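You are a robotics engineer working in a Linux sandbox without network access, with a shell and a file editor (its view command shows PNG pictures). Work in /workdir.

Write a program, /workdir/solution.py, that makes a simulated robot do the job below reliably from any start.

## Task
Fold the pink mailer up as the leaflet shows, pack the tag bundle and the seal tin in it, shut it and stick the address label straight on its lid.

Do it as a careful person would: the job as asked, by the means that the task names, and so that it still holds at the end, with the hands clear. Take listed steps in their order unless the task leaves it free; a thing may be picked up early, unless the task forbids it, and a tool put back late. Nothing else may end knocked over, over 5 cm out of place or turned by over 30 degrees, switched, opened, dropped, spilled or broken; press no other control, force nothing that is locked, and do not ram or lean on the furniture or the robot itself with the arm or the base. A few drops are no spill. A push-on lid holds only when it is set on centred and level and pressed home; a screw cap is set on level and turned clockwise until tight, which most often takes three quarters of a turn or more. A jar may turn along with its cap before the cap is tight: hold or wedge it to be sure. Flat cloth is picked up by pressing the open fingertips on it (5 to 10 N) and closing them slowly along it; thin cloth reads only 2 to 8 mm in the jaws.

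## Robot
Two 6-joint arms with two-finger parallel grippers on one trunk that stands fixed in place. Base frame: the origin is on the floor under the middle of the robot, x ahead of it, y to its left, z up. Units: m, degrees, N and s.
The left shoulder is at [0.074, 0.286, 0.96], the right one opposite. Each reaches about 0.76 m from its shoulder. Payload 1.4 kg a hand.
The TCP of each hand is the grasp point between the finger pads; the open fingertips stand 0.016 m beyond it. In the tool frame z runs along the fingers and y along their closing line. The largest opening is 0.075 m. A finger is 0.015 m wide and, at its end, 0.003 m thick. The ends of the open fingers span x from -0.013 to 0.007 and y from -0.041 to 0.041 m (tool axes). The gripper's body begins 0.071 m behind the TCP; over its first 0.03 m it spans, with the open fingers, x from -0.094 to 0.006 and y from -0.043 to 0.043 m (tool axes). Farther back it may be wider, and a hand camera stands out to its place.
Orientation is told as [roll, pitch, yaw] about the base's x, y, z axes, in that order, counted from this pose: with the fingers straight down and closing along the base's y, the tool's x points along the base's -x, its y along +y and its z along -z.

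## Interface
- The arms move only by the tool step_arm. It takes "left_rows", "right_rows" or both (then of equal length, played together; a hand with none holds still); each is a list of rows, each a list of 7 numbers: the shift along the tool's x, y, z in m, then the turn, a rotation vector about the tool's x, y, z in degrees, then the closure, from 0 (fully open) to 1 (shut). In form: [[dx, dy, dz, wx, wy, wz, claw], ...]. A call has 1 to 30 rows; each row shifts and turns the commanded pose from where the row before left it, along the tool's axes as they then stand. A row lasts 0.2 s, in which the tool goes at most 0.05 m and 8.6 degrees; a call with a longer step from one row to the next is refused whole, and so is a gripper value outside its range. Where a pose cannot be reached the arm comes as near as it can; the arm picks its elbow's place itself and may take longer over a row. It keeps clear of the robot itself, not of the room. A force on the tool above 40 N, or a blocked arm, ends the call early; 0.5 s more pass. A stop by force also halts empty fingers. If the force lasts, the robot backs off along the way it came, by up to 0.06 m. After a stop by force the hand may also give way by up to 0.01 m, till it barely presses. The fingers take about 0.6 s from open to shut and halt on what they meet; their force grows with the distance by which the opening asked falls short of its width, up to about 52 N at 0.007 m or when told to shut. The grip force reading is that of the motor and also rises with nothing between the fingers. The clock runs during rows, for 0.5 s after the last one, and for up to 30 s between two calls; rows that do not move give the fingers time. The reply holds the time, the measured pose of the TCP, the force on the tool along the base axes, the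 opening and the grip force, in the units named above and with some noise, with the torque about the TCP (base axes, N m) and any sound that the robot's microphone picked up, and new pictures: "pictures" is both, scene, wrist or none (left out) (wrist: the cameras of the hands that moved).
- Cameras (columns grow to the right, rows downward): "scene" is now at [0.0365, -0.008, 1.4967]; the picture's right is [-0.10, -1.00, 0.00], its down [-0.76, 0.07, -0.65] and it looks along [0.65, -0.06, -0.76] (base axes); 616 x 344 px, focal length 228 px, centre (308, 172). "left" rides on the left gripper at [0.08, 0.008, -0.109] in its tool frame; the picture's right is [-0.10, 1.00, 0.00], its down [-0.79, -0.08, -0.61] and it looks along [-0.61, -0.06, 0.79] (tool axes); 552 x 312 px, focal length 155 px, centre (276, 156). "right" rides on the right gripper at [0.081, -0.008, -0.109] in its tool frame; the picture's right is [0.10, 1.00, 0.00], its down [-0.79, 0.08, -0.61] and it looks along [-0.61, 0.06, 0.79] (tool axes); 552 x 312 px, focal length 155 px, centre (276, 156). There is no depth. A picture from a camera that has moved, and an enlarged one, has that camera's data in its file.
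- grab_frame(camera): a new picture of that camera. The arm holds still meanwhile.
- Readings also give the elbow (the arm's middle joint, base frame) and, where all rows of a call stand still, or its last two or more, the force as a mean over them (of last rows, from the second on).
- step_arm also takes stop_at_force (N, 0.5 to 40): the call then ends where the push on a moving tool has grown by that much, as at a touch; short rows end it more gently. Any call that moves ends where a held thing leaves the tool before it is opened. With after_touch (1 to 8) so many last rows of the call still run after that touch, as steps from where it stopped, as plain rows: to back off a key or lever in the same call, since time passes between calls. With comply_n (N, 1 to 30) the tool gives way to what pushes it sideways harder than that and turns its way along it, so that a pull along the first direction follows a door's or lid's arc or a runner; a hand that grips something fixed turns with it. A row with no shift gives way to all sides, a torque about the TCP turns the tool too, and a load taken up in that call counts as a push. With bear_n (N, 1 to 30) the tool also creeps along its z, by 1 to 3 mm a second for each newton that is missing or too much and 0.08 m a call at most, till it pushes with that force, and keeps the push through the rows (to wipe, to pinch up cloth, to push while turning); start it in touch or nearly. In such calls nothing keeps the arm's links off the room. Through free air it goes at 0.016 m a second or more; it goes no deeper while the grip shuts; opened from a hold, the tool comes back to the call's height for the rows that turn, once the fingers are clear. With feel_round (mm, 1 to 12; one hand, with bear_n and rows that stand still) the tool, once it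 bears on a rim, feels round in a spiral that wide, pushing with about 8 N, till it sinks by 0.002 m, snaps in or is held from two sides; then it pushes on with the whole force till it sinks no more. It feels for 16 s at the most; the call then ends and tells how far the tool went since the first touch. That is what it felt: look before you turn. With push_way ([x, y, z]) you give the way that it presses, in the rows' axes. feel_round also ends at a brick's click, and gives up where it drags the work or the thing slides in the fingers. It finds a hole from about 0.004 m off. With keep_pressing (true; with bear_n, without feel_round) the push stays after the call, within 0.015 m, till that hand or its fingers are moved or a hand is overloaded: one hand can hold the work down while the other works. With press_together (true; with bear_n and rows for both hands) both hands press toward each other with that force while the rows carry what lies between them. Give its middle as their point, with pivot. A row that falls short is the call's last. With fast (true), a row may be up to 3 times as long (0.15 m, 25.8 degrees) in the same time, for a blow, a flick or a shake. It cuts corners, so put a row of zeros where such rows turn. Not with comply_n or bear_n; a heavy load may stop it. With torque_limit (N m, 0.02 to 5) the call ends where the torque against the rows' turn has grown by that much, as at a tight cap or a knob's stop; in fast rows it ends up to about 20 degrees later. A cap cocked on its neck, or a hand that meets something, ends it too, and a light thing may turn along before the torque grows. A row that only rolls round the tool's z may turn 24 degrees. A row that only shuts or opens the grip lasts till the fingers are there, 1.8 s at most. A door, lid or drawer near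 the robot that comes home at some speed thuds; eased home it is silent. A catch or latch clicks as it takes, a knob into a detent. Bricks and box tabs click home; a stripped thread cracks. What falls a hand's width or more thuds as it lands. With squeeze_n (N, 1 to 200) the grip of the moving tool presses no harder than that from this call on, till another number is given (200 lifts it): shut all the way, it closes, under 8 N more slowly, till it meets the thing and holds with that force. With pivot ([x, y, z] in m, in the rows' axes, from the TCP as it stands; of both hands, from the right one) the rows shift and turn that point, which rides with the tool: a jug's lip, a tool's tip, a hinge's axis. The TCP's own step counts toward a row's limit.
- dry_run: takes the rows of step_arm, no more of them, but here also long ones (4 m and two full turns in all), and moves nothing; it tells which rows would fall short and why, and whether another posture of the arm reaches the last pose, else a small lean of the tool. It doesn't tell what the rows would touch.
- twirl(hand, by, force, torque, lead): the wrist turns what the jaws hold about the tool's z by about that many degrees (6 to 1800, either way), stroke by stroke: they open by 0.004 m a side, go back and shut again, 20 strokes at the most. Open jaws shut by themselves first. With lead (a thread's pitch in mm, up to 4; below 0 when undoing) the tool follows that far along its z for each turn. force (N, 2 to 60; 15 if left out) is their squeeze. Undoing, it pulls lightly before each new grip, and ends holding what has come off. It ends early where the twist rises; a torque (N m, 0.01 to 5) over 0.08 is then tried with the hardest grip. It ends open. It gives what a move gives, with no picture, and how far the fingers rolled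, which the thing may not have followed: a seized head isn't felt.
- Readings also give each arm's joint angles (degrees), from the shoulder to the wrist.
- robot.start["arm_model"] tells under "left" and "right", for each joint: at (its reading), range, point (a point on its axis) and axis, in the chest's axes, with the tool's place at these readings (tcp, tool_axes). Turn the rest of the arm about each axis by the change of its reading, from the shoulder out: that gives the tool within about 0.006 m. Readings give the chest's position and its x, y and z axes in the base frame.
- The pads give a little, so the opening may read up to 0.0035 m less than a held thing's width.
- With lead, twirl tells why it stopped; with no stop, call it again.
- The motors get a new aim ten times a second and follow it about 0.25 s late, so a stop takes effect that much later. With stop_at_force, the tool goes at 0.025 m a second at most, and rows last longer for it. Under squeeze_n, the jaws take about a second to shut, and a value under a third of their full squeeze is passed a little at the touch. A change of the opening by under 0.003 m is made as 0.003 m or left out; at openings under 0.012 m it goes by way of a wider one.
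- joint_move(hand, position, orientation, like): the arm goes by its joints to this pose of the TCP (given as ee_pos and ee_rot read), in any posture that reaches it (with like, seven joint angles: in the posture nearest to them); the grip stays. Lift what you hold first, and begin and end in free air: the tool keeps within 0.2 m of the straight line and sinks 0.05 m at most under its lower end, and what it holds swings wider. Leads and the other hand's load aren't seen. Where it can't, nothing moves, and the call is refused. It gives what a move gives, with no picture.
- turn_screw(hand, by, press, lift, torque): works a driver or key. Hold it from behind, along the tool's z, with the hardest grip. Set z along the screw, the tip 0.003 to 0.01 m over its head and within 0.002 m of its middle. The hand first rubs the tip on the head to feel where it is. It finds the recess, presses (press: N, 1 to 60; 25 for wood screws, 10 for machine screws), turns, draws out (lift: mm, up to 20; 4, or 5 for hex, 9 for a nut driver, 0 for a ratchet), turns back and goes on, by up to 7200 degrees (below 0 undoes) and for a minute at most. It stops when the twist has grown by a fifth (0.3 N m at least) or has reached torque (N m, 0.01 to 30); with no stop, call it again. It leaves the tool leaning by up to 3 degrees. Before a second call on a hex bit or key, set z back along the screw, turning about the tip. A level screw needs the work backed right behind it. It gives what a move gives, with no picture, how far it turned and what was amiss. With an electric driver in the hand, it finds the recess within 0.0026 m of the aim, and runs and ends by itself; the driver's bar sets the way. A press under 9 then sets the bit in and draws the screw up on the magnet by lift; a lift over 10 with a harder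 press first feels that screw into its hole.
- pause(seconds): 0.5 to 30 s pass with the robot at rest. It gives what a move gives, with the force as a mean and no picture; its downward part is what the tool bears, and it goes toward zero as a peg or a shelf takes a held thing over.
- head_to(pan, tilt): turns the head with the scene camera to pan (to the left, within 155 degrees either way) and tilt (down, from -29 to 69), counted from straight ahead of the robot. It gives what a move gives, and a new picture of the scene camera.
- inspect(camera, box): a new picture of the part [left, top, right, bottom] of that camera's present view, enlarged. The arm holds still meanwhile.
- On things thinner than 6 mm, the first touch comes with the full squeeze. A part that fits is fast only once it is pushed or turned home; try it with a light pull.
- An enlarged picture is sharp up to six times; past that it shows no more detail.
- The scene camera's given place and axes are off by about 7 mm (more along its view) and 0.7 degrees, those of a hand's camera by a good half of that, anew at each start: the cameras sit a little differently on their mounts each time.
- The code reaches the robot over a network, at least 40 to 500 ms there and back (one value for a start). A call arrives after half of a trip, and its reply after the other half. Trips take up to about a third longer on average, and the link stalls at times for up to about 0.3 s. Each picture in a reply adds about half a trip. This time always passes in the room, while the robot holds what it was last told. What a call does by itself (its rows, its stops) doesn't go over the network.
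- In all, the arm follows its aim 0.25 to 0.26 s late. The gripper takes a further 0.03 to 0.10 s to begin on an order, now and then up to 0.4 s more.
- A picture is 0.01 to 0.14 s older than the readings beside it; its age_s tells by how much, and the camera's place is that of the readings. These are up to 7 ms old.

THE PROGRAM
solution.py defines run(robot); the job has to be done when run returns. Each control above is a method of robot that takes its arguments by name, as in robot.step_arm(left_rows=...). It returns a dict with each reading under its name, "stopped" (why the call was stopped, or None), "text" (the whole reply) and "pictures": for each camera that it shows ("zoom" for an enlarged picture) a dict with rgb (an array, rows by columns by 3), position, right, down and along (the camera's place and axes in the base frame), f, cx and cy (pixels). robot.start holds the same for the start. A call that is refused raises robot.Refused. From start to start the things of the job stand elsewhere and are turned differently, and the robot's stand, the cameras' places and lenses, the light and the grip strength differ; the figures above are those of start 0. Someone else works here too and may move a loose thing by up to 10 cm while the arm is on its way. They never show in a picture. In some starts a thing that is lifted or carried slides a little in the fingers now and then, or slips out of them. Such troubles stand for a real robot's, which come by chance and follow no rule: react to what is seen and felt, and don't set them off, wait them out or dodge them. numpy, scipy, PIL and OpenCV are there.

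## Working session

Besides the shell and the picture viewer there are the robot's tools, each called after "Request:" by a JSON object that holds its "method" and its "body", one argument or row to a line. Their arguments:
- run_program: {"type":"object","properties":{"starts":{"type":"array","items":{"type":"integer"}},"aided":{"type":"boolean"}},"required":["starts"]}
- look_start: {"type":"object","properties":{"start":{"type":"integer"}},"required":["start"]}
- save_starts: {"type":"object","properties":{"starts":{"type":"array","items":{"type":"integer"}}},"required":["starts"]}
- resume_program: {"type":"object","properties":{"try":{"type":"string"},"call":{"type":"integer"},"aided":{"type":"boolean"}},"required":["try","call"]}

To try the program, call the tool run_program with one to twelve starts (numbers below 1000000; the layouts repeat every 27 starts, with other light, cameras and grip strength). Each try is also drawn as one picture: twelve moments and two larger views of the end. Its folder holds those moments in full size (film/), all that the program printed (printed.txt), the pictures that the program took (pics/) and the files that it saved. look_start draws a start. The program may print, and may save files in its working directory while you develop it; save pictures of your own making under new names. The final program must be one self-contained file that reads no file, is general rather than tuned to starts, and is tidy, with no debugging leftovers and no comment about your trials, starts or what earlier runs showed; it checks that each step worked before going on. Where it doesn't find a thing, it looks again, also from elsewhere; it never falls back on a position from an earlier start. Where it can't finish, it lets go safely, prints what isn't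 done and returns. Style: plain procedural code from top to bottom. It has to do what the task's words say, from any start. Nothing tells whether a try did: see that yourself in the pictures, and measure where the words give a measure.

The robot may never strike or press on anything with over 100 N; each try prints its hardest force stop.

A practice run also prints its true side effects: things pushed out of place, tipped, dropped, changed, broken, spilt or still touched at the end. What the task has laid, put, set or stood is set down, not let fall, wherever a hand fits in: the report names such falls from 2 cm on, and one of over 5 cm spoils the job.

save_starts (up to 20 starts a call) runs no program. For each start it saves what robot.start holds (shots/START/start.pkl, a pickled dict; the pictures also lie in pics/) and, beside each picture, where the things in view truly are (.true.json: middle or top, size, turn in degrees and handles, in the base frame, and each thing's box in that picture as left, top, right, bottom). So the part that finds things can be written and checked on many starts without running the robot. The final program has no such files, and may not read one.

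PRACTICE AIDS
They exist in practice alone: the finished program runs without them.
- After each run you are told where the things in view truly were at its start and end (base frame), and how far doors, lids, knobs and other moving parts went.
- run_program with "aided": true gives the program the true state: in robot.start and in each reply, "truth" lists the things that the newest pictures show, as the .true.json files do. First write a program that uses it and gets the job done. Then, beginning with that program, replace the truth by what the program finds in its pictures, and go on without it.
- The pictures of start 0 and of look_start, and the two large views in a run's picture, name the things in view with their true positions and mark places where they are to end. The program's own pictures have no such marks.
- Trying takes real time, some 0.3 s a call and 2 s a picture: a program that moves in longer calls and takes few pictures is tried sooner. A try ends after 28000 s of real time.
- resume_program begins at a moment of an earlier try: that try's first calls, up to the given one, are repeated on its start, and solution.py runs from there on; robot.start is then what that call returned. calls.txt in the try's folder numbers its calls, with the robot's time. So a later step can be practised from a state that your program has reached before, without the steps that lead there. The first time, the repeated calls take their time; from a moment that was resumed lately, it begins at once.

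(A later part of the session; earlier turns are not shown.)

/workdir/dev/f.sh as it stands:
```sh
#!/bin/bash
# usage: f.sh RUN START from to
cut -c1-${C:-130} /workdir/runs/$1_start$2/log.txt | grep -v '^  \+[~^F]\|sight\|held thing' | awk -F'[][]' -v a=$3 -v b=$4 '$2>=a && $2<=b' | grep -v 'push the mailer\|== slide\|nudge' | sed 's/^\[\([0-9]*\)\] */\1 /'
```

```bash
cd /workdir; cat src/i_fold.py
```

```text
#= Getting ready
def survey():
    """Find the feeder, the desk's edge and the free room."""
    cam=S['head']=snapshot(); rough=locate('label',cam,(0.55,-0.2,FEEDER_TOP),0.3)
    S['label']=locate('label',snapshot(rough['p'],0.13),rough['p'],0.02); S['edge']=front_edge(cam); map_desk(cam)
    log_survey(cam)
    if S['label']['score']<0.9: raise RuntimeError('cannot see the label')
def measure():
    """Learn the flaws of the arms and cameras from views of the flat blank."""
    for _ in range(3):
        rest_head(S['box']); before=S['box']; views=[]
        for hand in HANDS:
            for stance in sorted(viewpoints(hand,spot(before,'base',0,40),10),key=lambda stance:joints(hand,*stance[:2])[5]): travel(hand,stance,0.05); views.append(hand_view(hand))
            park(hand)
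        look()
        if np.linalg.norm(S['box']['p']-before['p'])>0.004: continue
        flaws,S['box'],count=flaws_from(views,before); log_flaws(views,before,flaws,count)
        if count>=6 and rest_head(S['box']): break
    else: raise RuntimeError('could not measure the arms against the mailer')
    for hand in HANDS: S[hand]['flaws']=flaws[hand]
    survey(); look()
def get_ready():
    """Clear the view, find the mailer, and measure on it where both arms see it well."""
    S['box']=dict(lying_at(0.45,0.1,-90),**dict.fromkeys(CREASES,0)); S['head flaw']=(np.zeros(6),Z); park()
    S['reply']=S['robot'].head_to(pan=0,tilt=58); S['head']=snapshot(); S['box']=find_mailer(S['box'],S['head']); survey(); measure()
    if np.linalg.norm(spot(S['box'],'base',0,40)-shoulder('right'))>0.7:
        goal=edge_station(); insist('slide the blank nearer',lambda:off_goal(goal)[0]<4,nudge,goal,tries=10); measure()
#= Sliding the mailer on the desk
def planar(points): return points[...,0]+1j*points[...,1]
def footprint():
    """The rim of the flat or the folded mailer, its outward directions, and points all over it."""
    if S['locked']: return planar(BORDER[OWNER==0]),planar(OUTWARD[OWNER==0]),planar(POINTS['base'])
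    return planar(BORDER),planar(OUTWARD),planar(np.concatenate(list(POINTS.values())))
def shoves():
    """Pushes on the mailer's rim, each with the pole that it turns the mailer about, and how far."""
    point,outward,solid=footprint(); centre=solid.mean(); radius=np.abs(solid-centre).mean()
    free=np.abs((point+0.016*outward)[:,None]-solid).min(1)>0.0148
    if S['locked']: free&=np.abs(point[:,None]-planar(PANELS['base']['outline'])).min(1)>0.014
    choices=np.broadcast_arrays(point[free][1::3,None,None],outward[free][1::3,None,None],np.radians([-16,0,16])[:,None],np.array([0.007,0.014,0.026,0.045,0.07,0.1]))
    point,outward,slant,length=(a.ravel() for a in choices); force=-outward*np.exp(1j*slant)
    spin=(np.conj(point-centre)*force).imag/radius**2+1e-6; pole=centre+1j*force/spin
    return point,outward,pole,np.sign(spin)*length/np.abs(point-pole)
def misplacement(place,facing,goal,rim):
    """How far the mailer is from a goal (place, facing, slack), 1 being near, and how tight it lies."""
    rim=place[...,None]+facing[...,None]*rim; tight=np.maximum(0,0.025-space(rim)).max(-1); off=(place-goal[0])/goal[1]; slack=goal[2]
    if S['locked']: tight=tight+np.maximum(0,S['edge'][1]+0.005-(rim/planar(S['edge'][0])).real).max(-1)
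    return np.sqrt((off.real/slack[0])**2+(off.imag/slack[1])**2+(np.angle(facing/goal[1])/slack[2])**2)+tight*200,tight
def edge_station():
    """Where the blank's front wall juts over the desk's edge and its sides lie free."""
    inward=planar(S['edge'][0]); places=inward*(S['edge'][1]+0.06+1j*np.arange(0.11,0.26,0.01))
    tight=np.maximum(0,0.035-space(places[:,None]-1j*inward*planar(BORDER))).max(1)
    return places[np.argmin(tight*5+np.abs(places.imag-0.13))],-1j*inward,(0.025,0.008,0.07)
def off_goal(goal): return misplacement(planar(S['box']['p']),planar(S['box']['R'][:,0]),goal,footprint()[0])
def plan_stroke(hand,points,things):
    """The shut fingertips' way through these points."""
    axes=leanings((0,22,42),6); lowest=(CORNERS@axes[:,2].T).min(0)[:,None]*Z
    costs=np.max([trouble(hand,point-lowest,axes,1,things) for point in (points[0],points[0]+0.04*Z,points[-1])],0)/2+1-axes[:,2,2]**2; k=costs.argmin()
    return costs[k],(hand,points-lowest[k],axes[k])
def stroke(hand,tips,R,most=4):
    down=0*Z if S['locked'] else -Z; end=tips[-1]-(0.014 if S['locked'] else 0.006)*unit(tips[-1]-tips[-2]); way=[(b,R,1,1.5*unit(b-a)+2*down) for a,b in zip(tips,tips[1:])]
    travel(hand,(tips[0]+0.04*Z,R,1)); go(hand,(tips[0]+0.006*Z,R,1)); settle(hand)
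    go(hand,[(tips[0],R,1,down*k/2) for k in range(5)],step=0.003); follow(hand,way[:1]+way+way[-1:]*4,most,not S['locked'])
    log_lag(hand,'nudge')
    go(hand,[(end,R,1,down),(end+0.04*Z,R,1)])
def under_board(box): return 0 if S['locked'] else on_board(card(box)[:,:3],-0.004).sum()
def swing_clear():
    """Pin the blank under a finger, and turn it about that to draw it out from under the board."""
    box=S['box']; pivot=spot(box,'base',95,0,0.75)
    def swung(angle): return dict(box,p=pivot+turn(Z,angle)@(box['p']-pivot),R=turn(Z,angle)@box['R'])
    angle=3+min(range(0,22,3),key=lambda angle:under_board(swung(angle))); states=[swung(part) for part in np.linspace(0,angle,6)]
    points=np.array([spot(box,'base',-185,66,-0.75)]+[spot(state,'base',-185,55,-0.75) for state in states])
    pushing=affordable(plan_stroke('left',points,thinned(S['room'])),'swing the blank clear')
    hold('right',affordable(plan_press('right',[pivot],np.r_[sweep('left',[(tip,pushing[2],1) for tip in pushing[1]]),S['room']]),'pin the blank'),15)
    stroke(*pushing,8); back_off('right'); S['maybe']=[box]; S['box']=states[-1]
def nudge(goal):
    """Push the mailer once by its rim, looking two pushes ahead."""
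    if under_board(S['box'])>6: return swing_clear()
    box=S['box']; place,facing=planar(box['p']),planar(box['R'][:,0]); now,tight=off_goal(goal); height,wide=(0.044,0.008) if S['locked'] else (0,0)
    point,outward,pole,angle=shoves(); rim=np.unique(point)[::2]; spin=np.exp(1j*angle); shift=pole*(1-spin); room=thinned(S['room']); options=[]
    places,facings=place+facing*shift,facing*spin; after,tighter=misplacement(places,facings,goal,rim)
    first=np.argsort(after+1000*np.maximum(0,tighter-max(tight,0.01)))[:200]; onward=places[first,None]+facings[first,None]*shift,facings[first,None]*spin
    second=np.argsort(misplacement(*onward,goal,rim[:1])[0],1)[:,:40]; later=misplacement(*(np.take_along_axis(a,second,1) for a in onward),goal,rim)[0].min(1)
    for i,cost in sorted(zip(first,np.minimum(after[first],0.75*later+0.25*after[first]+0.3)),key=lambda pair:pair[1]):
        if cost>cheapest(options)[0]: break
        line=place+facing*np.r_[point[i]+(0.014+2*wide)*outward[i],pole[i]+(point[i]+(0.004+wide/2)*outward[i]-pole[i])*np.exp(1j*angle[i]*np.linspace(0,1,5))]
        points=np.c_[line.real,line.imag,np.full(6,DESK+height)]
        if space(line).min()<0.012 or inside_edge(points).min()<0.012: continue
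        more,pushing=cheapest([plan_stroke(hand,points,room) for hand in HANDS])
        if more<4: options.append((cost+more,(i,pushing)))
    i,pushing=affordable(cheapest(options),'push the mailer',np.inf if options else 0)
    log('nudge',pushing[0],'now %.1f'%now,np.round(point[i]*1000),'to',np.round(places[i]*1000),np.degrees(np.angle(facings[i])).round())
    stroke(*pushing); box.update(lying_at(places[i].real,places[i].imag,np.degrees(np.angle(facings[i]))))
#= Raising the back and the front wall
def over_edge(flat,tilt): return tipped(flat,-tilt,-inside_edge(flat['p']))
def see_tilted(flat):
    """Where the blank that is tilted over the desk's edge would lie if it were level, and its tilt."""
    cam=snapshot(*middle_of(flat,S['head'])); rough=max(range(0,36,2),key=lambda tilt:likeness(over_edge(flat,tilt),cam))
    def make(x): return over_edge(slid(flat,*x[:3]),x[3]),cam
    fits=[fit(make,[0,0,0,rough+more],[0.01,0.01,4,8],(16,12,8,5,3))[0] for more in (-4,0,4)]; x=max(fits,key=lambda x:likeness(*make(x)))
    log('tilted',x*[1e3,1e3,1,1]); log_picture(cam,'seesaw',make(x)[0])
    return slid(flat,*x[:3]),x[3]
def seesaw(flat,stance):
    """Press the jutting front wall down, on an arc round the desk's edge, until the lid has risen."""
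    lever=-inside_edge(stance[0]); angle=16; hover('right',stance,0.006); go('right',stance,step=0.003)
    for _ in range(4):
        inward,down=direction(angle)*[-lever,lever]+[lever,0]
        go('right',(stance[0]+(inward+0.15*down)*S['edge'][0]-down*Z,stance[1],1,-1.5*Z),step=0.003,hold=2); flat,tilt=see_tilted(flat)
        log_lag('right','seesaw')
        if tilt>=17: return flat,tilt
        angle+=min(8,21-tilt)
    raise RuntimeError('the blank did not tilt over the edge')
def wing_grip(slant): return 'left wing',np.array([-0.098,0.182,0]),turn(Z,slant)@turn(Y,-90)@turn(Z,90)@DOWN
def wing_states(flat,tilt,goal,bend,top):
    """The blank held by its wing: drawn from the edge to its goal, and with its back wall raised."""
    flat=dict(flat,**{'left wing':bend}); goal=dict(flat,p=goal['p'],R=goal['R']); path=[on_the_way(flat,goal,share) for share in (0,0.3,0.6,1)]
    drawn=[tipped(state,-angle,-min(0.113,inside_edge(state['p']))) for state,angle in zip(path,np.linspace(tilt,13,4))]
    return drawn,[dict(goal,back=angle) for angle in np.linspace(20,top,4)]
def on_the_way(a,b,share): return dict(b,**dict(zip('pR',between((a['p'],a['R']),(b['p'],b['R']),share))))
def plan_wing(flat,tilt):
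    room=thinned(S['room']); options=[]
    for goal in [station(0.39,0.13,yaw) for yaw in (-80,-90,-68)]:
        tight=400*crowding(goal)
        for slant,bend,top in [(slant,bend,top) for slant in (0,8,16,26) for bend in (20,26,33) for top in (75,65,55)]:
            grip=wing_grip(slant); drawn,arc=wing_states(flat,tilt,goal,bend,top); entry=entry_of(over_edge(flat,tilt),grip,**{'left wing':bend})
            cost=worst('left',entry+[gripping(state,grip) for state in drawn+arc],room)+tight+bend/15+(75-top)/5
            options.append((cost,(grip,entry,drawn,arc)))
    return cheapest(options)
def lift_lid():
    """Tilt the blank over the desk's edge, pinch a wing, draw it back and lift the lid by that."""
    goal=edge_station(); insist("slide the blank to the desk's edge",lambda:off_goal(goal)[0]<1.3,nudge,goal,tries=14)
    flat=S['box']; entry=affordable(plan_wing(flat,20),'pinch the wing')[1]
    things=np.r_[sweep('left',entry),raised(card(over_edge(flat,21))),S['room']]; inside=1000*inside_edge(flat['p'])
    points=[spot(flat,'base',x,max(-103,-inside-lever),0.75) for lever in (36,30,24) for x in (20,50,-30)]
    pressing=affordable(plan_press('right',points,things,(0,18,32,40,48,55)),'tilt the blank',40)
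    flat,tilt=seesaw(flat,pressing); grip,entry,drawn,arc=affordable(plan_wing(flat,tilt),'pinch the wing'); S['box']=over_edge(flat,tilt)
    take('left',grip,entry); log_peek(); go('right',(pressing[0]+0.008*Z,pressing[1],1),step=0.004); back_off('right'); park('right')
    carry('left',drawn+arc[:1]); look(others=[flat],tilt=3); seen=level(S['box'])
    arc=[dict(state,p=seen['p'],R=seen['R']) for state in arc]; grip=S['left']['grip']=grip_at(arc[0],'left wing',S['left']['goal'])
    things=np.concatenate([sweep('left',[gripping(state,grip) for state in arc]),S['room']]+[raised(card(state)) for state in arc])
    hold('right',affordable(plan_hold('right',[(50,-15),(70,-25),(110,-15)],things),'hold the blank'),height=0.015)
    carry('left',arc[1:],hold=20); log_peek(); carry('left',[dict(arc[0],back=springs_back_to(arc[-1]['back'])+4)]); release('left'); back_off('right')
def bend_back(spots,top):
    """Hold the blank down and push its back wall over to this angle, by the lid."""
    box=S['box']; box.update({'left wing':0,'back':box['back']+min(0,box['lid'])*0.7,'lid':max(0,box['lid'])}); low=dict(box,back=max(18,box['back']-6))
    top+=np.clip(springs_back_to(top)+3-box['back'],0,7)*(box['back']>72); places=[(20,-30),(60,-25),(60,0),(110,-15),(130,0),(150,0),(170,0)]
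    holding,plan=plan_pair('left',low,'back',spots,top,lambda things:plan_hold('right',places,np.r_[things,raised(card(box))]))
    hold('right',holding,14); enter('left',plan); bend('left',plan,1.5 if top<135 else 3); box['back']=springs_back_to(top); back_off('right')
def toward_hinge(box):
    """Far out on the lid while the push is level; near its crease, to spare that, once it is downward."""
    return np.interp(box['back'],[108,142],[208,120])
def crowding(box):
    """By how much the mailer, or the left hand that is to raise its lid, is too near to other things."""
    balls=card(box); low=balls[balls[:,2]<BOARD_TOP+0.005]; apart=cdist(np.r_[balls[:,:3],[spot(box,'base',-190,170,90)]],S['room'][:,:3])-S['room'][:,3]
    return max(0,0.03-space(planar(low)).min(),0.02-apart.min(),(0.11-apart[-1].min())/2*(box['back']<66))
def station(x,y,yaw,**angles):
    """The mailer at a place near (x, y) that leaves it on the desk and clear of other things."""
    states=[dict(S['box'],**lying_at(max(x+dx,S['edge'][1]+0.07),y+dy,yaw),**angles) for dx in (0,-0.015,-0.03,-0.045) for dy in np.arange(-0.05,0.12,0.01)]
    return min(states,key=lambda state:5*crowding(state)+np.hypot(*(state['p'][:2]-[x,y])))
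def home(): return station(0.39,0.13,-80)
def lies_near(goal,reach,swing): return np.linalg.norm(S['box']['p']-goal['p'])<reach and abs(wrapped(heading(S['box']['R'])-heading(goal['R'])))<swing
def shift_to(goal):
    """Take the open mailer by its front wall as far toward the goal as one grip allows."""
    rest=S['box']['front']; box=dict(S['box'],front=max(rest,80)); goal=dict(box,p=goal['p'],R=goal['R']); options=[]
    for share in (1,0.6,0.35):
        states=[on_the_way(box,goal,part) for part in np.linspace(0,share,5)]
        for hand in HANDS:
            cost,grip=plan_grip(hand,[-25,25],states,S['room'],(-15,0,15,35)); options.append((cost+(1-share)*8,(hand,grip,states)))
    hand,grip,states=affordable(cheapest(options),'move the mailer',40); grip_wall(hand,grip)
    carry(hand,[dict(state,p=state['p']+0.004*Z) for state in states]+states[-1:]); release(hand); S['box']['front']=rest
def bring_to(goal,reach=0.04,swing=11):
    if S['box']['front']>30: insist('move the mailer into place',lambda:lies_near(goal,reach,swing),shift_to,goal)
def at_home(action,*arguments):
    bring_to(station(0.395,0.14,-86)); action(*arguments)
def tip_onto_lid():
    flat=S['box']; top=flat['back']-8; states=[flat]+[tipped(flat,tilt,back=top) for tilt in np.linspace(0,top,5)[1:]]
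    plan=affordable(plan_push('left','back',[('lid',x,y) for y in (190,160) for x in (-40,0)],states,[0,0.03,0.03,0.03,0.25],4,-1),'tip the mailer')
    enter('left',plan); S['maybe']=[flat]; S['box']=states[-1]
    go('left',plan['way'][:-1],step=0.015); go('left',plan['way'][-1:],step=0.004); go('left',plan['leave'],step=0.015); park()
    look('back',others=[tipped(flat,top+more,back=top+more) for more in (-8,8)],tilt=5)
def raise_front():
    """Tip the mailer onto its lid, pinch the front wall, and keep that upright while setting it down."""
    if tilt_of(S['box'])<20: tip_onto_lid()
    now=S['box']; flat=level(now); options=[]
    if tilt_of(now)<20: S['box']=flat; raise RuntimeError('the mailer did not stay tipped')
    S['box']=flat; goal=home(); S['box']=now
    _,y,z=(spot(now,'front',0,-113.3)-flat['p'])@flat['R']*1000; tilt=np.arcsin(np.clip((z-57)/112,0,1))
    def over(box,grip,y,z,claw): return spot(box,'base',grip[0],y,z),box['R']@turn(Y,grip[1])@turn(Z,grip[2])@DOWN,claw
    path=[on_the_way(flat,goal,share) for share in (0.2,0.6,0.9,1)]
    for hand,grip in [(hand,(x,-SIDE[hand]*lean,roll)) for hand in HANDS for x in (45,-45) for lean in (0,15,30,45) for roll in (0,180)]:
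        way=[over(flat,grip,y+13,z+25,0.3),over(flat,grip,y+13,z-28,0.3),over(flat,grip,y+13,z-28,1)]
        way+=[over(box,grip,56-112*np.cos(t),112*np.sin(t)+29,1) for box,t in zip(path,np.linspace(tilt,0,4))]+[over(goal,grip,-56,29,0.3),over(goal,grip,-62,85,0.3)]
        options.append((worst(hand,way,around(hand))+abs(grip[1])/60+(grip[0]<0)/2+4*(hand=='left'),(hand,grip,way)))
    hand,grip,way=affordable(cheapest(options),'pinch the front wall')
    travel(hand,way[0]); go(hand,way[1]); settle(hand); S[hand]['grip']=grip; go(hand,way[2],hold=2); log('opening',hand,opening(hand)); log_peek()
    go(hand,way[3:7],step=0.012,hold=20); log_peek(); go(hand,way[7],hold=2); S[hand]['grip']=None; go(hand,way[8]); S['box']=dict(goal,front=48)
#= The ears
def fold_back_ear(name):
    box=S['box']; hand=name.split()[0]; s=-SIDE[hand]; other=OTHER[hand]; held=dict(box,back=min(box['back'],73)); near=raised(card(held,all_but('back',*branch('lid'))))
    prop,plan=plan_pair(hand,held,name,[(name,s*120,75)],148,lambda things:plan_prop(other,[-s*10,-s*30,-s*50],80,np.r_[things,near]))
    hold(other,narrowed(prop,0.45),6); go(other,[(*narrowed(prop,claw),-(12-13*claw)*Z) for claw in np.linspace(0.45,0,5)[1:]]); S['box']=held
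    enter(hand,plan); bend(hand,plan); held[name]=86; park(hand)
    go(other,(*narrowed(prop,0.45),-5*Z)); back_off(other)
def fold_front_ear(name):
    box=S['box']; hand=name.split()[0]; s=-SIDE[hand]; other=OTHER[hand]; held=dict(box,front=80); near=raised(card(box,branch('back')))
    grip,plan=plan_pair(hand,held,name,[(name,s*120,-85)],142,lambda things:plan_grip(other,[s*20,-s*25,-s*40],[held,dict(box,front=90)],np.r_[things,near]))
    grip_wall(other,grip); carry(other,[held],9); enter(hand,plan); bend(hand,plan); S['box'][name]=86; park(hand)
    release(other); S['box']['front']=max(box['front'],55)
def fold_flap(name):
    """Hold the tray, whose walls stand firm by now, and bend an ear or a wing over."""
    box=S['box']; hand=name.split()[0]; s=-SIDE[hand]; other=OTHER[hand]; top=151+5*(box[name]>80) if 'wing' in name else 146
    spots=[(name,s*x,y) for x,y in {'wing':[(114,158),(111,152)],'back':[(120,75),(114,80)],'front':[(120,-85),(114,-85)]}[name.split()[1]]]
    def holder(things):
        things=np.r_[things,raised(card(box,branch('lid')))]
        return cheapest([plan_grip(other,[-s*20,-s*35],[box],things,(0,15,25,35)),plan_side_grip(other,[box],things)])
    grip,plan=plan_pair(hand,box,name,spots,top,holder)
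    grip_wall(other,grip); carry(other,[box],9); enter(hand,plan); bend(hand,plan); S['box'][name]=90; park(hand); release(other)
def set_ear(hand,end):
    name='%s %s ear'%(hand,end); action=fold_flap if S['locked'] else fold_back_ear if end=='back' else fold_front_ear
    set_flap(name,58,80,action,[name]+['front']*(action is fold_front_ear))
def plan_ear_grip(hand,upright,things):
    """A grip on a back ear by which the back wall can be kept upright."""
    name=hand+' back ear'; box=S['box']; near=np.r_[raised(card(box,all_but(name))),S['room']]; things=thinned(things); options=[]
    for lean,roll in [(lean,roll) for lean in (25,32,39,46,53) for roll in (90,-90)]:
        grip=grip_at(upright,name,(spot(upright,name,-112*SIDE[hand],84),upright['R']@turn(X,lean)@turn(Z,roll)@DOWN))
        options.append((2*worst(hand,entry_of(box,grip,back=84),near,0.018)+worst(hand,[gripping(upright,grip)],things)+lean/60,grip))
    return cheapest(options)
def extra_lean():
    """How much farther the lid has to lean back because a wing beside an open side is bent inward."""
    return np.clip(1.5*max(S['box'][hand+' wing']*(hand+' wall' not in S['locked']) for hand in HANDS)-39,0,18)
def lean_lid_back():
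    """Bend the lid away from the tray, so that its wings cannot catch the rising sides."""
    box=S['box']; upright=dict(box,back=90); states=[dict(upright,lid=angle) for angle in np.linspace(box['lid']+8,-54-extra_lean(),5)]; options=[]
    for hand,other in OTHER.items():
        if S['locked']: cost,grip=plan_grip(other,[-20,20],[box],np.r_[raised(card(states[0],branch('lid'))),S['room']])
        else: cost,grip=plan_ear_grip(other,upright,np.r_[raised(card(states[0],all_but(other+' back ear'))),S['room']])
        spots=[('lid',-SIDE[hand]*x,y) for x in (-35,-10,25,55) for y in (205,180)]
        more,plan=plan_push(hand,'lid',spots,states,[0,0.1,0.16,0.16,0.16],1,-1,sweep(other,[gripping(upright,grip)])); options.append((cost+more+6*S[hand]['leans'],(hand,other,grip,plan)))
    hand,other,grip,plan=affordable(cheapest(options),'lean the lid back',50); S[hand]['leans']+=1
    take(other,grip,entry_of(box,grip,back=84)); carry(other,[upright],4); carry(other,[upright],8)
    # Heeling the hand presses the tray's far side down too, so that the tray cannot swivel.
    tip,R=S[other]['goal']; go(other,(tip,turn(box['R'][:,1],5*SIDE[other])@R,1,-10*Z))
    enter(hand,plan); bend(hand,plan,1.5); S['box'].update(back=86,lid=-22); park(hand); go(other,(tip,R,1,-5*Z)); release(other)
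def set_lid(most,tries):
    for _ in range(tries):
        if S['box']['lid']+extra_lean()>most: attempt('lean the lid back',at_home,lean_lid_back,moved=['back','lid'])
#= The side walls
def direction(angle): return np.array([np.cos(np.radians(angle)),np.sin(np.radians(angle))])
def straddle(box,s,upper,lean,width,push,y=-11):
    """Jaws across side s, given by the upper or inner fingertip's (x, z) and their width in mm."""
    middle=upper+direction(-lean)*width/2
    return spot(box,'base',s*middle[0],y,middle[1]),box['R']@turn(Y,s*lean)@turn(X,29)@turn(Z,90)@DOWN,closure(width/1000),box['R']@[s*push[0],0,push[1]]
def raising(box,s,k):
    """The k-th of seven stances that lift a side from underneath."""
    angle,out,width=((14,38,0),(26,38,0),(40,38,0),(52,36,0),(64,30,30),(77,24,45),(90,20,45))[k]; normal=direction(angle+90)
    return straddle(box,s,[85.8,0]+direction(angle)*(63+out)-normal*3,55,width,normal*1.9,np.interp(angle,[14,52],[-30,-11]))
def rolling(box,s):
    """One finger stays outside the wall while the other rolls the rim and the lining over the ears."""
    way=[]
    for angle,out,width in ((115,24,45),(140,22,45),(165,18,34),(190,16,31)):
        normal=direction(angle+90); way.append(straddle(box,s,[85.8,58.7]+direction(angle)*out-normal,55,width,np.minimum(normal*150/out,[-2,9])))
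    return way
def locking(box,s):
    """Crease the rim, take the lining down inside, and pinch and rock it until its tabs click."""
    stations=[(53,53,20,(-1.5,-11)),(35,36,34,(0,-5)),(15,31,44,(0,-2)),(-4,28,48,(0,-1)),(-4,14,49,(0,0)),(-4,0,50,(0,0)),(3,7,50,(0,0)),(8,7,50,(0,0)),(8,0,50,(0,-2)),(0,0,50,(0,-2))]; way=[]
    for lean,ajar,depth,push in stations:
        upper=[80.4,59]-depth*direction(90-ajar); way.append(straddle(box,s,upper,lean,max(5,(87-upper[0])/direction(lean)[0])+8*(lean>50),push))
    return way
def lifted(box):
    """The mailer held up for a finger to get under a side: only its front, while it is limp."""
    return dict(box,p=box['p']+0.04*Z) if S['locked'] else tipped(box,22,front=68)
def side_ways(hand,start,end):
    """The mailer's states and the hand's stances, from under the side to half way up."""
    s=-SIDE[hand]; states=[dict(on_the_way(start,end,share),front=88 if S['locked'] else 78) for share in (0,0.1,0.4,0.7,1)]
    way=[raising(state,s,k) for k,state in enumerate(states)]; tip,R=way[0][:2]
    return states,[(tip+start['R']@[s*x,0,z],R,1) for x,z in ((0.042,0.03),(0.042,-0.012),(0,-0.012),(0,0))],way
def side_station(hand):
    """Where to lift the mailer for a finger to get under a side, and where to close that side."""
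    s=-SIDE[hand]; room=thinned(S['room']); options=[]
    for y,yaw in [(y,yaw) for y in (0.15,0.17,0.2,0.23) for yaw in (-90,-82,-98)]:
        end=dict(station(0.385,y,yaw,**{hand+' wall':50}),front=90,**{hand+' wall':S['box'][hand+' wall']}); cost=worst(hand,[drawn_back(raising(end,s,1),0.05)]+[raising(end,s,k) for k in (1,3,5,6)]+rolling(end,s)+locking(end,s),room)+abs(yaw+90)/20+abs(y-0.15)*20
        for aside,up in [(aside,up) for aside in (0,0.04,0.08) for up in (0,0.04,0.08)[:3 if S['locked'] else 1]]:
            start=dict(end,p=end['p']+[0,-SIDE[hand]*aside,up]); _,entry,way=side_ways(hand,start,end)
            options.append((cost+worst(hand,entry+way,room)+10*(aside+up),(start,end)))
    return affordable(cheapest(options),'close the %s side'%hand)
def raise_side(hand,start,end):
    """Lift the gripped mailer, get a finger under its side and bend that up while setting it down."""
    s=-SIDE[hand]; other=OTHER[hand]; box=S['box']; states,entry,way=side_ways(hand,start,end)
    if S['locked']: carry(other,[dict(box,p=box['p']+0.02*Z),lifted(start)])
    else: carry(other,[dict(box,front=80),dict(start,front=80),tipped(start,12,front=68),lifted(start)])
    log_peek(); travel(hand,entry[0]); go(hand,entry[1:],step=0.012); carry(other,states[:1],0 if S['locked'] else 6)
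    move({hand:way,other:[(*gripping(state,S[other]['grip']),-6*Z*(state['p'][2]<DESK+0.002)) for state in states]},step=0.012); carry(other,[end],9)
    follow(hand,[raising(end,s,5),raising(end,s,6)],3); go(hand,[raising(end,s,k)[:3] for k in (5,4,3,2)]); S['box'][hand+' wall']=50; back_off(hand)
def push_upright(hand):
    box=S['box']; states=[dict(box,back=angle) for angle in np.linspace(box['back']-5,98,3)]
    plan=affordable(plan_push(hand,'back',[('lid',-SIDE[hand]*65,y) for y in (165,145,200,218)]+[(hand+' wing',-SIDE[hand]*98,195)],states,[0,0.04,0.08],0,things=around(hand)),'push the back wall upright')
    enter(hand,plan); go(hand,plan['way'],step=0.012,hold=15); log_peek(); go(hand,plan['leave']); box['back']=85
def meeting(box,hand):
    """The way from outside a half raised side to where its lining lies over the ears."""
    s=-SIDE[hand]
    if box[hand+' rim']+box[hand+' lining']>40: way=[straddle(box,s,np.array([x,26])-70*direction(-55),55,70,(push,0)) for x,push in ((135,0),(105,-1),(88,-2))]+rolling(box,s)[2:]
    else: way=[raising(box,s,k) for k in range(int(np.clip(box[hand+' wall']/13-1.7,0,4)),7)]+rolling(box,s)
    return [drawn_back(way[0],0.05),way[0][:3]],way[1:]
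def mark_closed(hand):
    S['box'].update(dict.fromkeys(side_parts(hand),90),front=88,back=88); S['locked']|={'front','back',*side_parts(hand)}
def lock_side(hand):
    """Roll the lining over the ears and rock it until its tabs click into the base."""
    box=S['box']; S['heard']=''; entry,way=meeting(box,hand); travel(hand,entry[0]); go(hand,entry[1]); settle(hand); follow(hand,way,3); log_peek()
    way=locking(box,-SIDE[hand]); rock=[(way[6:8],0.025,2),(way[8],0.025,3),(way[9],0.025,2)]
    lay=[(way[0],0.008,12),(way[1:4],0.008,1),(way[4:6],0.002,3),*rock,*rock]; rise=[([stance[:3] for stance in way[4:0:-1]],0.008,0)]
    for part,step,rest in lay+2*(rise+lay):
        if 'click' in S['heard']: break
        go(hand,part,step=step,hold=rest)
        if rest==12: log_peek()
    log('heard',S['heard']); go(hand,(None,None,None),hold=2); log_peek(); box.update(dict.fromkeys(side_parts(hand),90),front=88,back=88)
    if 'click' in S['heard']: mark_closed(hand)
    go(hand,(None,None,closure(opening(hand)+0.02)),hold=3); go(hand,(S[hand]['goal'][0]+[0,0.01*SIDE[hand],0.064],None,None))
def stays_closed(hand):
    """Whether a side that no hand holds stands closed; if its tabs are out, it springs open."""
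    parts=side_parts(hand); sprung=dict(S['box'],**dict(zip(parts,(50,42,60,80,80))),front=88 if S['locked'] else 52)
    look(*parts[:3],others=[sprung]); wall,rim,lining=(S['box'][n] for n in parts[:3])
    return wall>80 and wall+rim+lining>255
def close_side(hand):
    s=-SIDE[hand]; other=OTHER[hand]; wall,rim=side_parts(hand)[:2]; set_lid(3,1)
    for end in ('back','front') if S['box'][wall]<25 else (): set_ear(hand,end)
    start,end=side_station(hand); states=[lifted(start)]+side_ways(hand,start,end)[0]+[end]
    things=np.r_[sweep(hand,[raising(end,s,4)]+rolling(end,s)+locking(end,s)),S['room']]
    grip_wall(other,affordable(plan_side_grip(other,states,things) if S['locked'] else plan_grip(other,[-s*20,-s*30,-s*40],states,things),'hold the mailer',40))
    if S['box'][wall]<25: raise_side(hand,start,end)
    else: carry(other,[dict(S['box'],front=85),dict(end,front=85),end]); carry(other,[end],9)
    park(hand); look(wall,rim,others=[dict(S['box'],**{wall:3,rim:angle}) for angle in (0,45)])
    if S['box'][wall]<25:
        # An ear that stands out keeps the wall down, so that the rim bends instead.
        S['box'].update({ear:min(S['box'][ear],74) for ear in side_parts(hand)[3:] if S['box'][rim]>15}); raise RuntimeError('the side did not rise')
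    if not S['locked']: push_upright(hand)
    lock_side(hand); park(hand); release(other); park(other)
    if wall not in S['locked'] and stays_closed(hand): mark_closed(hand)
def fold_up():
    step('back',insist,'lift the lid',bent('back',17),lift_lid,moved=['back'])
    step('half',insist,'raise the back wall',lambda:bent('back',42-0.7*min(0,S['box']['lid']))(),bend_back,[('tuck',-55,235),('lid',-68,212)],108,moved=['back'])
    step('front',insist,'raise the front wall',bent('front',30),raise_front,moved=['front','back'])
    step('over',insist,'stand the back wall up',bent('back',84),at_home,bend_back,[('lid',-66,toward_hinge)],152,moved=['back','lid'])
    for hand in ('right','left'): step('b'+hand,set_ear,hand,'back')
    step('lean',set_lid,-9,3)
    for hand in ('right','left'): step('f'+hand,set_ear,hand,'front')
    for hand in HANDS: step('s'+hand,insist,'close the %s side'%hand,lambda:hand+' wall' in S['locked'],close_side,hand,moved=side_parts(hand)[:3])
```

```bash
cd /workdir; C=330 dev/f.sh 104 126 160 204; echo; C=330 dev/f.sh 104 131 140 156; C=330 dev/f.sh 104 130 220 243
```

```text
165 look (373 82 -81 t0) 0.88 T(376 87 751 -80 t0)  back 30 LG 12/18
165 #### half  t=303 real=391
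165 == raise the back wall
165 pair 5.7+2.6
165 or 5.7+2.6
165 fold the back cost 8.3
165 !! reach right [0.333 0.013 0.788] 44.65182614648575 -0.004528241166070153
170 hold right lag [3 4 1] push 14.0
176 bend left lag [ 0 -1  6] push 0.9
177 !! reach right [0.327 0.011 0.788] 43.39434442657131 -0.01135836818499237
178 STOP ["right hand out of reach, approached as far as the arm can: row 5 (row 5: the arm would meet the robot's body; short by 0.012 m and 0.0 degrees)"]
178 SNAG raise the back wall : the arms were stopped: out of reach
181 !! reach right [0.334 0.014 0.777] 44.25697683869448 -0.0042176912233935285
182 !! reach right [0.334 0.014 0.777] 44.25697683869448 -0.0042176912233935285
183 !! reach right [0.319 0.004 0.834] 43.82049359526176 -0.01880003639285372
184 STOP ["right hand out of reach, approached as far as the arm can: row 1 (row 1: the arm would meet the robot's body; short by 0.02 m and 0.0 degrees)"]
184 SNAG draw back : the arms were stopped: out of reach
187 !! reach right [0.333 0.012 0.778] 43.94142651828668 -0.005693532944105829
188 SHORT row 1: the arm would meet the robot's body; short by 0.003 m and 1.0 deg
188 !! reach right [0.333 0.012 0.778] 43.94142651828668 -0.005693532944105829
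189 !! reach right [ 0.319 -0.011  0.831] 40.401185266251595 -0.019351947316506753
190 STOP ["right hand out of reach, approached as far as the arm can: row 1 (row 1: the arm would meet the robot's body; short by 0.019 m and 0.0 degrees)"]
190 SNAG draw back : the arms were stopped: out of reach
193 !! reach right [0.332 0.014 0.781] 44.02263113342633 -0.0072268680094117535
194 !! reach right [0.332 0.014 0.781] 44.02263113342633 -0.0072268680094117535
195 !! reach right [ 0.321 -0.026  0.825] 36.39536990101973 -0.018448370466540694
196 STOP ["right hand out of reach, approached as far as the arm can: row 1 (row 1: the arm would meet the robot's body; short by 0.019 m and 1.0 degrees)"]
196 SNAG draw back : the arms were stopped: out of reach
199 !! reach right [0.33  0.015 0.782] 43.883732413429506 -0.008478620228992213
200 !! reach right [0.33  0.015 0.782] 43.883732413429506 -0.008478620228992213
201 !! reach right [ 0.322 -0.036  0.813] 33.28316789418228 -0.016397526992437163
202 STOP ["right hand out of reach, approached as far as the arm can: row 1 (row 1: the arm would meet the robot's body; short by 0.02 m and 0.0 degrees)"]
202 SNAG draw back : the arms were stopped: out of reach
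203 look (374 83 -81 t0) 0.89 T(377 87 751 -80 t0)  back 55
203 #### front  t=375 real=492
203 == raise the front wall
203 tip the mailer cost 0.1

144 look (381 125 -80 t0) 0.70 T(370 140 751 -78 t0)  back 33/37 LG 11/25
144 #### half  t=270 real=354
144 == raise the back wall
144 pair 5.1+1.3
144 or 5.1+1.3
144 fold the back cost 6.3
144 !! reach right [0.331 0.093 0.788] 54.57354085614429 -0.006573926613375754
145 STOP ["right hand out of reach, approached as far as the arm can: row 25 (row 25: the arm would meet the robot's body; short by 0.015 m and 1.0 degrees)"]
145 SNAG raise the back wall : the arms were stopped: out of reach
150 SHORT row 1: the arm would meet the robot's body; short by 0.009 m and 1.0 deg
151 SHORT row 1: the arm would meet the robot's body; short by 0.008 m and 1.0 deg
152 !! reach right [0.329 0.081 0.849] 54.53192886835829 -0.006042788494123746
153 STOP ["right hand out of reach, approached as far as the arm can: row 1 (row 1: the arm would meet the robot's body; short by 0.03 m and 1.0 degrees)"]
153 SNAG draw back : the arms were stopped: out of reach
223 look (363 180 -66 t0) 0.67 T(352 193 751 -65 t0)  back 38 LG 16/25
223 #### half  t=397 real=501
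223 == raise the back wall
223 pair 4.5+1.0
223 fold the back cost 5.5
223 !! reach right [0.322 0.138 0.788] 62.79404900195364 -0.00014946815180689327
228 hold right lag [2 4 2] push 14.0
233 bend left lag [-1  3  1] push 0.9
234 !! reach right [0.316 0.134 0.788] 62.44301901054025 -0.0062731925087648535
235 STOP ["right hand out of reach, approached as far as the arm can: row 5 (row 5: the arm would meet the robot's body; short by 0.019 m and 0.0 degrees)"]
235 SNAG raise the back wall : the arms were stopped: out of reach
239 SHORT row 1: the arm would meet the robot's body; short by 0.005 m and 0.0 deg
240 SHORT row 1: the arm would meet the robot's body; short by 0.006 m and 0.0 deg
241 !! reach right [0.314 0.129 0.829] 62.59432865043472 -0.008026974132869132
242 STOP ["right hand out of reach, approached as far as the arm can: row 1 (row 1: the arm would meet the robot's body; short by 0.021 m and 0.0 degrees)"]
242 SNAG draw back : the arms were stopped: out of reach
```

```bash
cd /workdir; cat src/j_pack.py
```

```text
#= Packing
# Each of the goods: width, length, the height of what is seen of it, and its x in the mailer.
GOODS={'tag bundle':(0.042,0.076,0.015,-35),'seal tin':(0.05,0.05,0.017,26)}
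# How far in front of the label the goods are laid out on the board.
ROW={'tag bundle':0.09,'seal tin':0.167}
def is_inside(point): return (np.abs((point-S['box']['p'])@S['box']['R'])[:2]<[0.075,0.05]).all()
def ground(point):
    """The height of the board, the mailer's base or the desk at a place."""
    return BOARD_TOP if on_board(point) else DESK+CARD*is_inside(point)
def on_ground(point): return np.r_[point[:2],ground(point)]
def sight(name,cam,centre,half):
    """Find one of the goods in a picture, from which the label and the empty mailer are blacked out."""
    rgb=np.array(cam['rgb']); corners=placed(S['label'],block((-33,33),(-45,45),[0])); looks='packed '+name if is_inside(centre) and 'tag' in name else name
    if ((corners-cam['p'])@cam['R'][:,2]).min()>0.03: cv2.fillConvexPoly(rgb,cv2.convexHull(project(cam,corners).astype('i4')),0)
    if not is_inside(centre): rgb[silhouette(frames(S['box']),cam)>0]=0
    for reach in (half,0.02):
        thing=locate(looks,dict(cam,rgb=rgb),on_ground(centre)+GOODS[name][2]*Z,reach); centre=thing['p']
    log_sight(name,cam,thing)
    return dict(thing,p=on_ground(centre))
def note_label(cam,half):
    """Look for the label on its feeder; that it has moved is believed only on a clear sight."""
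    before=S['label']; label=locate('label',cam,before['p'],half); log_sight('address label',cam,label)
    same=np.linalg.norm(label['p']-before['p'])<0.035 and abs(heading(before['R'].T@label['R']))<15; found=label['score']>(1 if same else 1.35)
    if found: place_feeder(label)
    return found
def note_goods(name,cam):
    """Look for a thing where it was last seen, then in its place on the board, then around both."""
    places=[S['goods'][name]['p']] if name in S['goods'] else []
    for half,centre in [(half,centre) for half in (0.03,0.13) for centre in places+[placed(S['label'],-ROW[name]*Y)]]:
        thing=sight(name,cam,centre,half)
        if thing['score']>0.65: S['goods'][name]=thing; return True
    return False
def overlook(wanted):
    """Look down on the board from the right hand, until the wanted thing has been seen."""
    if is_parked('right'): note_label(snapshot(S['label']['p'],0.16),0.11)
    board=placed(S['label'],np.array([0,-0.06,-0.05]))
    for stance in viewpoints('right',board,3,14):
        travel('right',stance,0.04); cam=seen_by('right'); seen={'label':note_label(cam,0.03)}
        for name in GOODS:
            if name in S['packed']: continue
            seen[name]=note_goods(name,cam)
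        if seen['label'] and seen[wanted]: return True
def seek(name):
    """Look for a thing on the board, then around it, then on the way to the mailer."""
    if overlook(name): return
    park(); board=placed(S['label'],-0.1*Y)*[1,1,0]+DESK*Z
    for centre in (board,(board+S['box']['p'])/2,S['box']['p']):
        thing=sight(name,snapshot(centre,0.22),centre,0.18)
        if thing['score']>0.65: S['goods'][name]=thing; return
    raise RuntimeError('cannot find the '+name)
def goods_balls(name,thing):
    outline=np.pad(LOOKS[name][1][0][2],((0,0),(0,1)))
    return thinned(thick(placed(thing,np.linspace(outline,np.roll(outline,1,0),7).reshape(-1,3))+0.012*Z,0.003))
def besides(name): return np.concatenate([goods_balls(*good) for good in S['goods'].items() if good[0]!=name]+[raised(card(S['box'])),S['room']])
def tried_before(tips,axes):
    """A cost for stances like those that did not work."""
    return sum(8*(np.linalg.norm(tips-tip,axis=1)<0.03)*(axes[:,:,2]@R[:,2]>0.94) for tip,R,*_ in S['tried'])
def graspings(hand,name,thing,claw,shift):
    """Stances that take a thing by its width, this far along its length, and what they cost."""
    oblong=LOOKS[name][0]>1; yaws=[a+b for a in (0,180) for b in range(-16,17,8)] if oblong else range(0,360,15)
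    choices=np.array([(yaw,slope,lean) for yaw in yaws for slope in (-10,-5,0,5,10) for lean in np.arange(-52.5,53,7.5)])
    axes=thing['R']@Rotation.from_euler('ZXY',choices,degrees=True).as_matrix()@DOWN; along=thing['R'][:,0]*np.sign(np.cos(np.radians(choices[:,:1])))
    tips=thing['p']+shift*along+(0.003 if oblong else 0.011)*axes[:,:,2]*[1,1,0]+(0.0015-(fingertips(claw)@axes[:,2].T).min(0))[:,None]*Z
    cost=(choices[:,1]/(6 if oblong else 4))**2+(choices[:,2]/60)**2+oblong*(wrapped(choices[:,0],180)/15)**2+shortfall(-axes[:,2]@unit([-0.5,0,0.87]),0.7)/3
    fine=reachable(hand,tips,axes)>1; tips,axes,cost=tips[fine],axes[fine],(cost+tried_before(tips,axes))[fine]; things=thinned(besides(name)); things=things[np.linalg.norm(things[:,:3]-thing['p'],axis=1)<0.35]
    if fine.any(): cost+=np.max([trouble(hand,tips+up*Z,axes,claw,things,0.013) for up in (0,0.03,0.08)],0)+0.5*shortfall(gap(hand,tips,axes,claw,S['feeder']),0.025)
    # What lies under the label cannot be lifted without touching its glue.
    return tips,axes,cost+3*shortfall(cdist(goods_balls(name,thing)[:,:2],S['sticky'][:,:2]).min(),0.016)
def berth(name):
    """How the thing is to lie in the mailer: at its usual x, or else where there is room."""
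    width,_,_,usual=GOODS[name]; taken=np.concatenate([NOTHING]+[goods_balls(other,S['goods'][other]) for other in S['packed']])
    places=[spot(S['box'],'base',x,0,0.75) for x in [side*(usual+more) for more in range(0,23,3) for side in (1,-1)]]
    return dict(p=max(places,key=lambda place:min(cdist([place[:2]],taken[:,:2]).min(initial=1),width/2+0.009)),R=S['box']['R']@turn(Z,90))
def holds(name):
    """The hands, each with the places along a thing's length at which it may take it."""
    return [(hand,shift) for hand in HANDS for shift in ((-0.016,0,0.016) if LOOKS[name][0]>1 else (0,))]
def awkwardness(name,thing): return min(graspings(hand,name,thing,closure(GOODS[name][0]+0.016),shift)[2].min(initial=99) for hand,shift in holds(name))
def plan_transfer(name,goals):
    """The hand and the stances that take a thing to one of these goals, nearly level."""
    width,length,*_=GOODS[name]; claw=closure(width+0.016); options=[]
    for hand,shift in holds(name):
        picks=graspings(hand,name,S['goods'][name],claw,shift)
        for goal in goals if len(picks[2]) else ():
            ends=graspings(hand,name,goal,closure(width+0.007),shift); slant=cdist(picks[1][:,2],ends[1][:,2]); cost=2*picks[2][:,None]+ends[2]+(slant*length/0.01)**2+abs(shift)*60
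            if not cost.size: continue
            i,j=np.unravel_index(cost.argmin(),cost.shape); placing=ends[0][j]+slant[i,j]*(length/2+abs(shift))*Z,ends[1][j],1
            options.append((cost[i,j],(transfer,hand,(picks[0][i],picks[1][i],claw),placing,goal)))
    return cheapest(options)
def open_places(name):
    """A few roomy places on the desk, near the right arm, where a thing can be gripped afresh."""
    points=grid((0.45,-0.2),0.21,0.03,DESK).reshape(-1,3); things=besides(name); room=np.minimum(cdist(points[:,:2],things[:,:2]).min(1),space(planar(points))+0.05)
    cost=shortfall(room,0.14)+shortfall(inside_edge(points),0.13)+10*np.abs(np.abs(planar(points-shoulder('right')))-0.47); chosen=[]
    for point in points[np.argsort(cost)[:30]]:
        if all(np.linalg.norm(point-other)>0.08 for other in chosen): chosen.append(point)
    return [dict(p=point,R=turn(Z,np.degrees(np.angle(planar(point-shoulder('right'))))+yaw)) for point in chosen[:3] for yaw in (0,-50,50)[:3 if LOOKS[name][0]>1 else 1]]
def shunned(name): return thinned(np.r_[besides(name),thick(S['sticky'],0.009)])
def hoverings(tips,axes):
    """Places over a stance from which to come down: straight above it, or farther and farther back."""
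    return [tips+0.055*way/np.linalg.norm(way,axis=-1,keepdims=True) for way in [Z-share*axes[...,2] for share in (0,1,3)]]
def plan_shove(name):
    """The hand and stances that push a thing by its side, or drag it by its top, to where it is easier to take."""
    thing=S['goods'][name]; things=shunned(name); low=things[things[:,2]<BOARD_TOP+0.03,:2]; own=goods_balls(name,thing); oblong=LOOKS[name][0]>1; options=[]
    for ahead in [thing['R']@turn(Z,angle)[:,0] for angle in range(0,360,45)]:
        half=((own[:,:3]-thing['p'])@ahead).max(); square=np.abs(ahead@thing['R']).max()>0.9
        for length in (0.03,0.06,0.13):
            goal=dict(thing,p=on_ground(thing['p']+length*ahead)); swept=np.concatenate([own[:,:2]+far*ahead[:2] for far in (length/2,length)])
            if cdist(swept,low).min()<min(0.015,cdist(own[:,:2],low).min()-0.003) or inside_edge(goal['p'])<0.07: continue
            behind=[on_ground(thing['p']+(max(far,0)-half-0.012)*ahead)+(min(far,0)+0.012)*ahead+0.005*Z for far in np.linspace(-0.018,length-0.004,7)]
            ways=[(behind,own,0)] if square or not oblong else []
            leads=[lead for lead in np.outer((0,-0.019,0.019),thing['R'][:,0]) if oblong and lead@ahead>-0.001]
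            ways+=[([on_ground(thing['p']+far*ahead)+lead+0.017*Z for far in np.linspace(0,length,7)],NOTHING,4) for lead in leads]
            cost,stances=cheapest([plan_slide(hand,*way,things) for hand in HANDS for way in ways])
            if cost<32: options.append((max(cost,3*cost-22)+2*awkwardness(name,goal)+30*length+4,(shove,*stances,goal)))
    return cheapest(options)
def plan_slide(hand,path,beside,force,things):
    """The shut fingertips' way along a path, coming down beside some things and bearing down with force."""
    lowest=(CORNERS@STANCES[:,2].T).min(0); tips=np.array(path)[:,None]-lowest[:,None]*Z
    # Only steep fingers meet a top with their pads, which grip it.
    steep=(STANCES[:,2,2]<-0.75)&((np.r_[FINGER[6:9],FINGER[6:9]*[1,-1,1]]@STANCES[:,2].T).min(0)>lowest+0.01)
    fine=(reachable(hand,tips,STANCES)>2).all(0)&(steep|(not force)); tips,axes=tips[:,fine],STANCES[fine]
    if not fine.any(): return np.inf,None
    above=np.min([trouble(hand,row,axes,1,things,0.016) for row in hoverings(tips[0],axes)],0)
    cost=np.max([above]+[trouble(hand,row,axes,1,things,0.016) for row in (tips[0]+0.022*Z,*tips[::3],tips[-1]+0.05*Z)],0)+1+axes[:,2,2]
    cost+=3*shortfall(gap(hand,tips[0],axes,1,beside+[0,0,0.005,0]),0.009)+tried_before(tips[0],axes)/2; k=cost.argmin()
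    return cost[k],(hand,[(tip,axes[k],1,-force*Z) for tip in tips[:,k]])
def plan_step(name):
    """The next thing to do: pack the thing, set it down where it can be gripped afresh, or push it."""
    cost,plan=plan_transfer(name,[berth(name)]); log('direct %.1f'%cost)
    if cost>22: more,relay=plan_transfer(name,open_places(name)); cost,plan=cheapest([(cost,plan),(more+6,relay)]); log('relay %.1f'%more)
    if cost>30:
        more,push=plan_shove(name); log('shove %.1f now %.1f'%(more,2*awkwardness(name,S['goods'][name])))
        if more<2*awkwardness(name,S['goods'][name]): return push
    return affordable((cost,plan),'pack the '+name,90)
def land(hand,name,stance,force):
    """Set the hand down at a thing as its own camera sees it; how far off the stance that is, or None if it was moved."""
    above=cheapest([(trouble(hand,tip,*stance[1:3],shunned(name),0.016)+k,tip) for k,tip in enumerate(hoverings(*stance[:2]))])[1]
    def arrive(): park(OTHER[hand]); travel(hand,(above,*stance[1:3])); settle(hand,2)
    def touch(off):
        start=(stance[0]+off,*stance[1:3]); go(hand,lifted_by(start,0.023)); settle(hand)
        return off+Z*touch_down(hand,start,force)
    arrive(); cam=seen_by(hand); before=S['goods'][name]; thing=sight(name,cam,before['p'],0.12); seen=thing['score']>0.75
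    # The label may hide the thing from here, and a flat view tells its distance poorly.
    off=(thing['p']-before['p'])*seen; ray=unit(before['p']-cam['p']); sideways=(off-ray*(off@ray))*[1,1,0]
    if np.linalg.norm(off)>0.03 or np.linalg.norm(sideways)>0.018:
        S['goods'][name]=thing; seek(name); seen=False; sideways=np.zeros(3)
        if np.linalg.norm(S['goods'][name]['p']-before['p'])>0.012: return None
        arrive()
    S['tried'].append(stance); first=touch(sideways)
    # The touch tells how high the camera truly was, and so how far off the thing lies.
    more=seen*(off-sideways+ray*first[2]/ray[2])*[1,1,0]; far=np.linalg.norm(more); log('land',sideways*1000,more*1000)
    if far<0.005 or first[2]>0.008: return first
    go(hand,lifted_by((stance[0]+first,*stance[1:3]),0.02))
    return touch(first+more*min(1,0.02/far)+Z*max(0,-0.012-first[2]))
def shove(name,hand,way,goal):
    push=way[0][3]; ahead=unit((way[-1][0]-way[0][0])*[1,1,0]); before=S['goods'][name]['p']
    off=land(hand,name,way[0],-push[2]) if push.any() else land(hand,name,lifted_by(way[0],-0.005),2)
    if off is None: return
    log_peek(); way=[(tip+off,R,1,push-0.4*push[2]*ahead) for tip,R,*_ in way]
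    follow(hand,way+way[-1:]*3,3,push.any()); log_lag(hand,'shove'); log_peek(); tip,R,*_=way[-1]
    go(hand,[(tip-0.008*ahead*(not push.any())+height*Z,R,1) for height in (0.004,0.05)]); S['goods'][name]=goal; seek(name)
    if np.linalg.norm(S['goods'][name]['p']-before)>0.02: S['tried'].pop()
def check_load(hand,name):
    log('load',name,opening(hand))
    if opening(hand)<0.004: S[hand]['load']=None
    if not -0.012<opening(hand)-GOODS[name][0]<0.008: raise RuntimeError('the %s is not in the jaws'%name)
def transfer(name,hand,picking,placing,goal):
    tip,R,claw=picking; off=land(hand,name,picking,3); ajar=closure(GOODS[name][0]+0.007)
    if off is None: return
    if off[2]>0.008: raise RuntimeError('a finger came down on something')
    S[hand]['load']=picking=(tip+np.minimum(off,[1,1,0]),R,claw); go(hand,(None,None,1,-2*Z),hold=8,squeeze_n=25); check_load(hand,name); S['tried'].pop(); log_peek()
    go(hand,[(*picking[:2],1),lifted_by(picking,0.08,1)],step=0.015); check_load(hand,name); check_mailer()
    travel(hand,lifted_by(placing,0.09),0.05); go(hand,lifted_by(placing,0.07)); settle(hand,2); check_load(hand,name)
    if touch_down(hand,placing,2,0.01)>0.019: raise RuntimeError('the %s met something'%name)
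    log_peek(); go(hand,(None,None,ajar),hold=3); S[hand]['load']=None; S['goods'][name]=goal
    go(hand,lifted_by(placing,0.08,ajar),step=0.015,squeeze_n=200)
    return is_inside(goal['p'])
def pack(name):
    for other in list(S['packed']): is_packed(other)
    seek(name)
    for _ in range(8):
        action,*plan=plan_step(name)
        if action(name,*plan): return
    raise RuntimeError('the %s could not be lined up'%name)
def is_packed(name):
    box=S['box']; thing=sight(name,snapshot(box['p'],0.12),box['p'],0.06)
    if thing['score']>0.55 and is_inside(thing['p']): S['goods'][name]=thing; S['packed'].add(name)
    return name in S['packed']
def pack_up():
    for name in GOODS: step(name[:3],insist,'pack the '+name,lambda:is_packed(name),at_home,pack,name)
```

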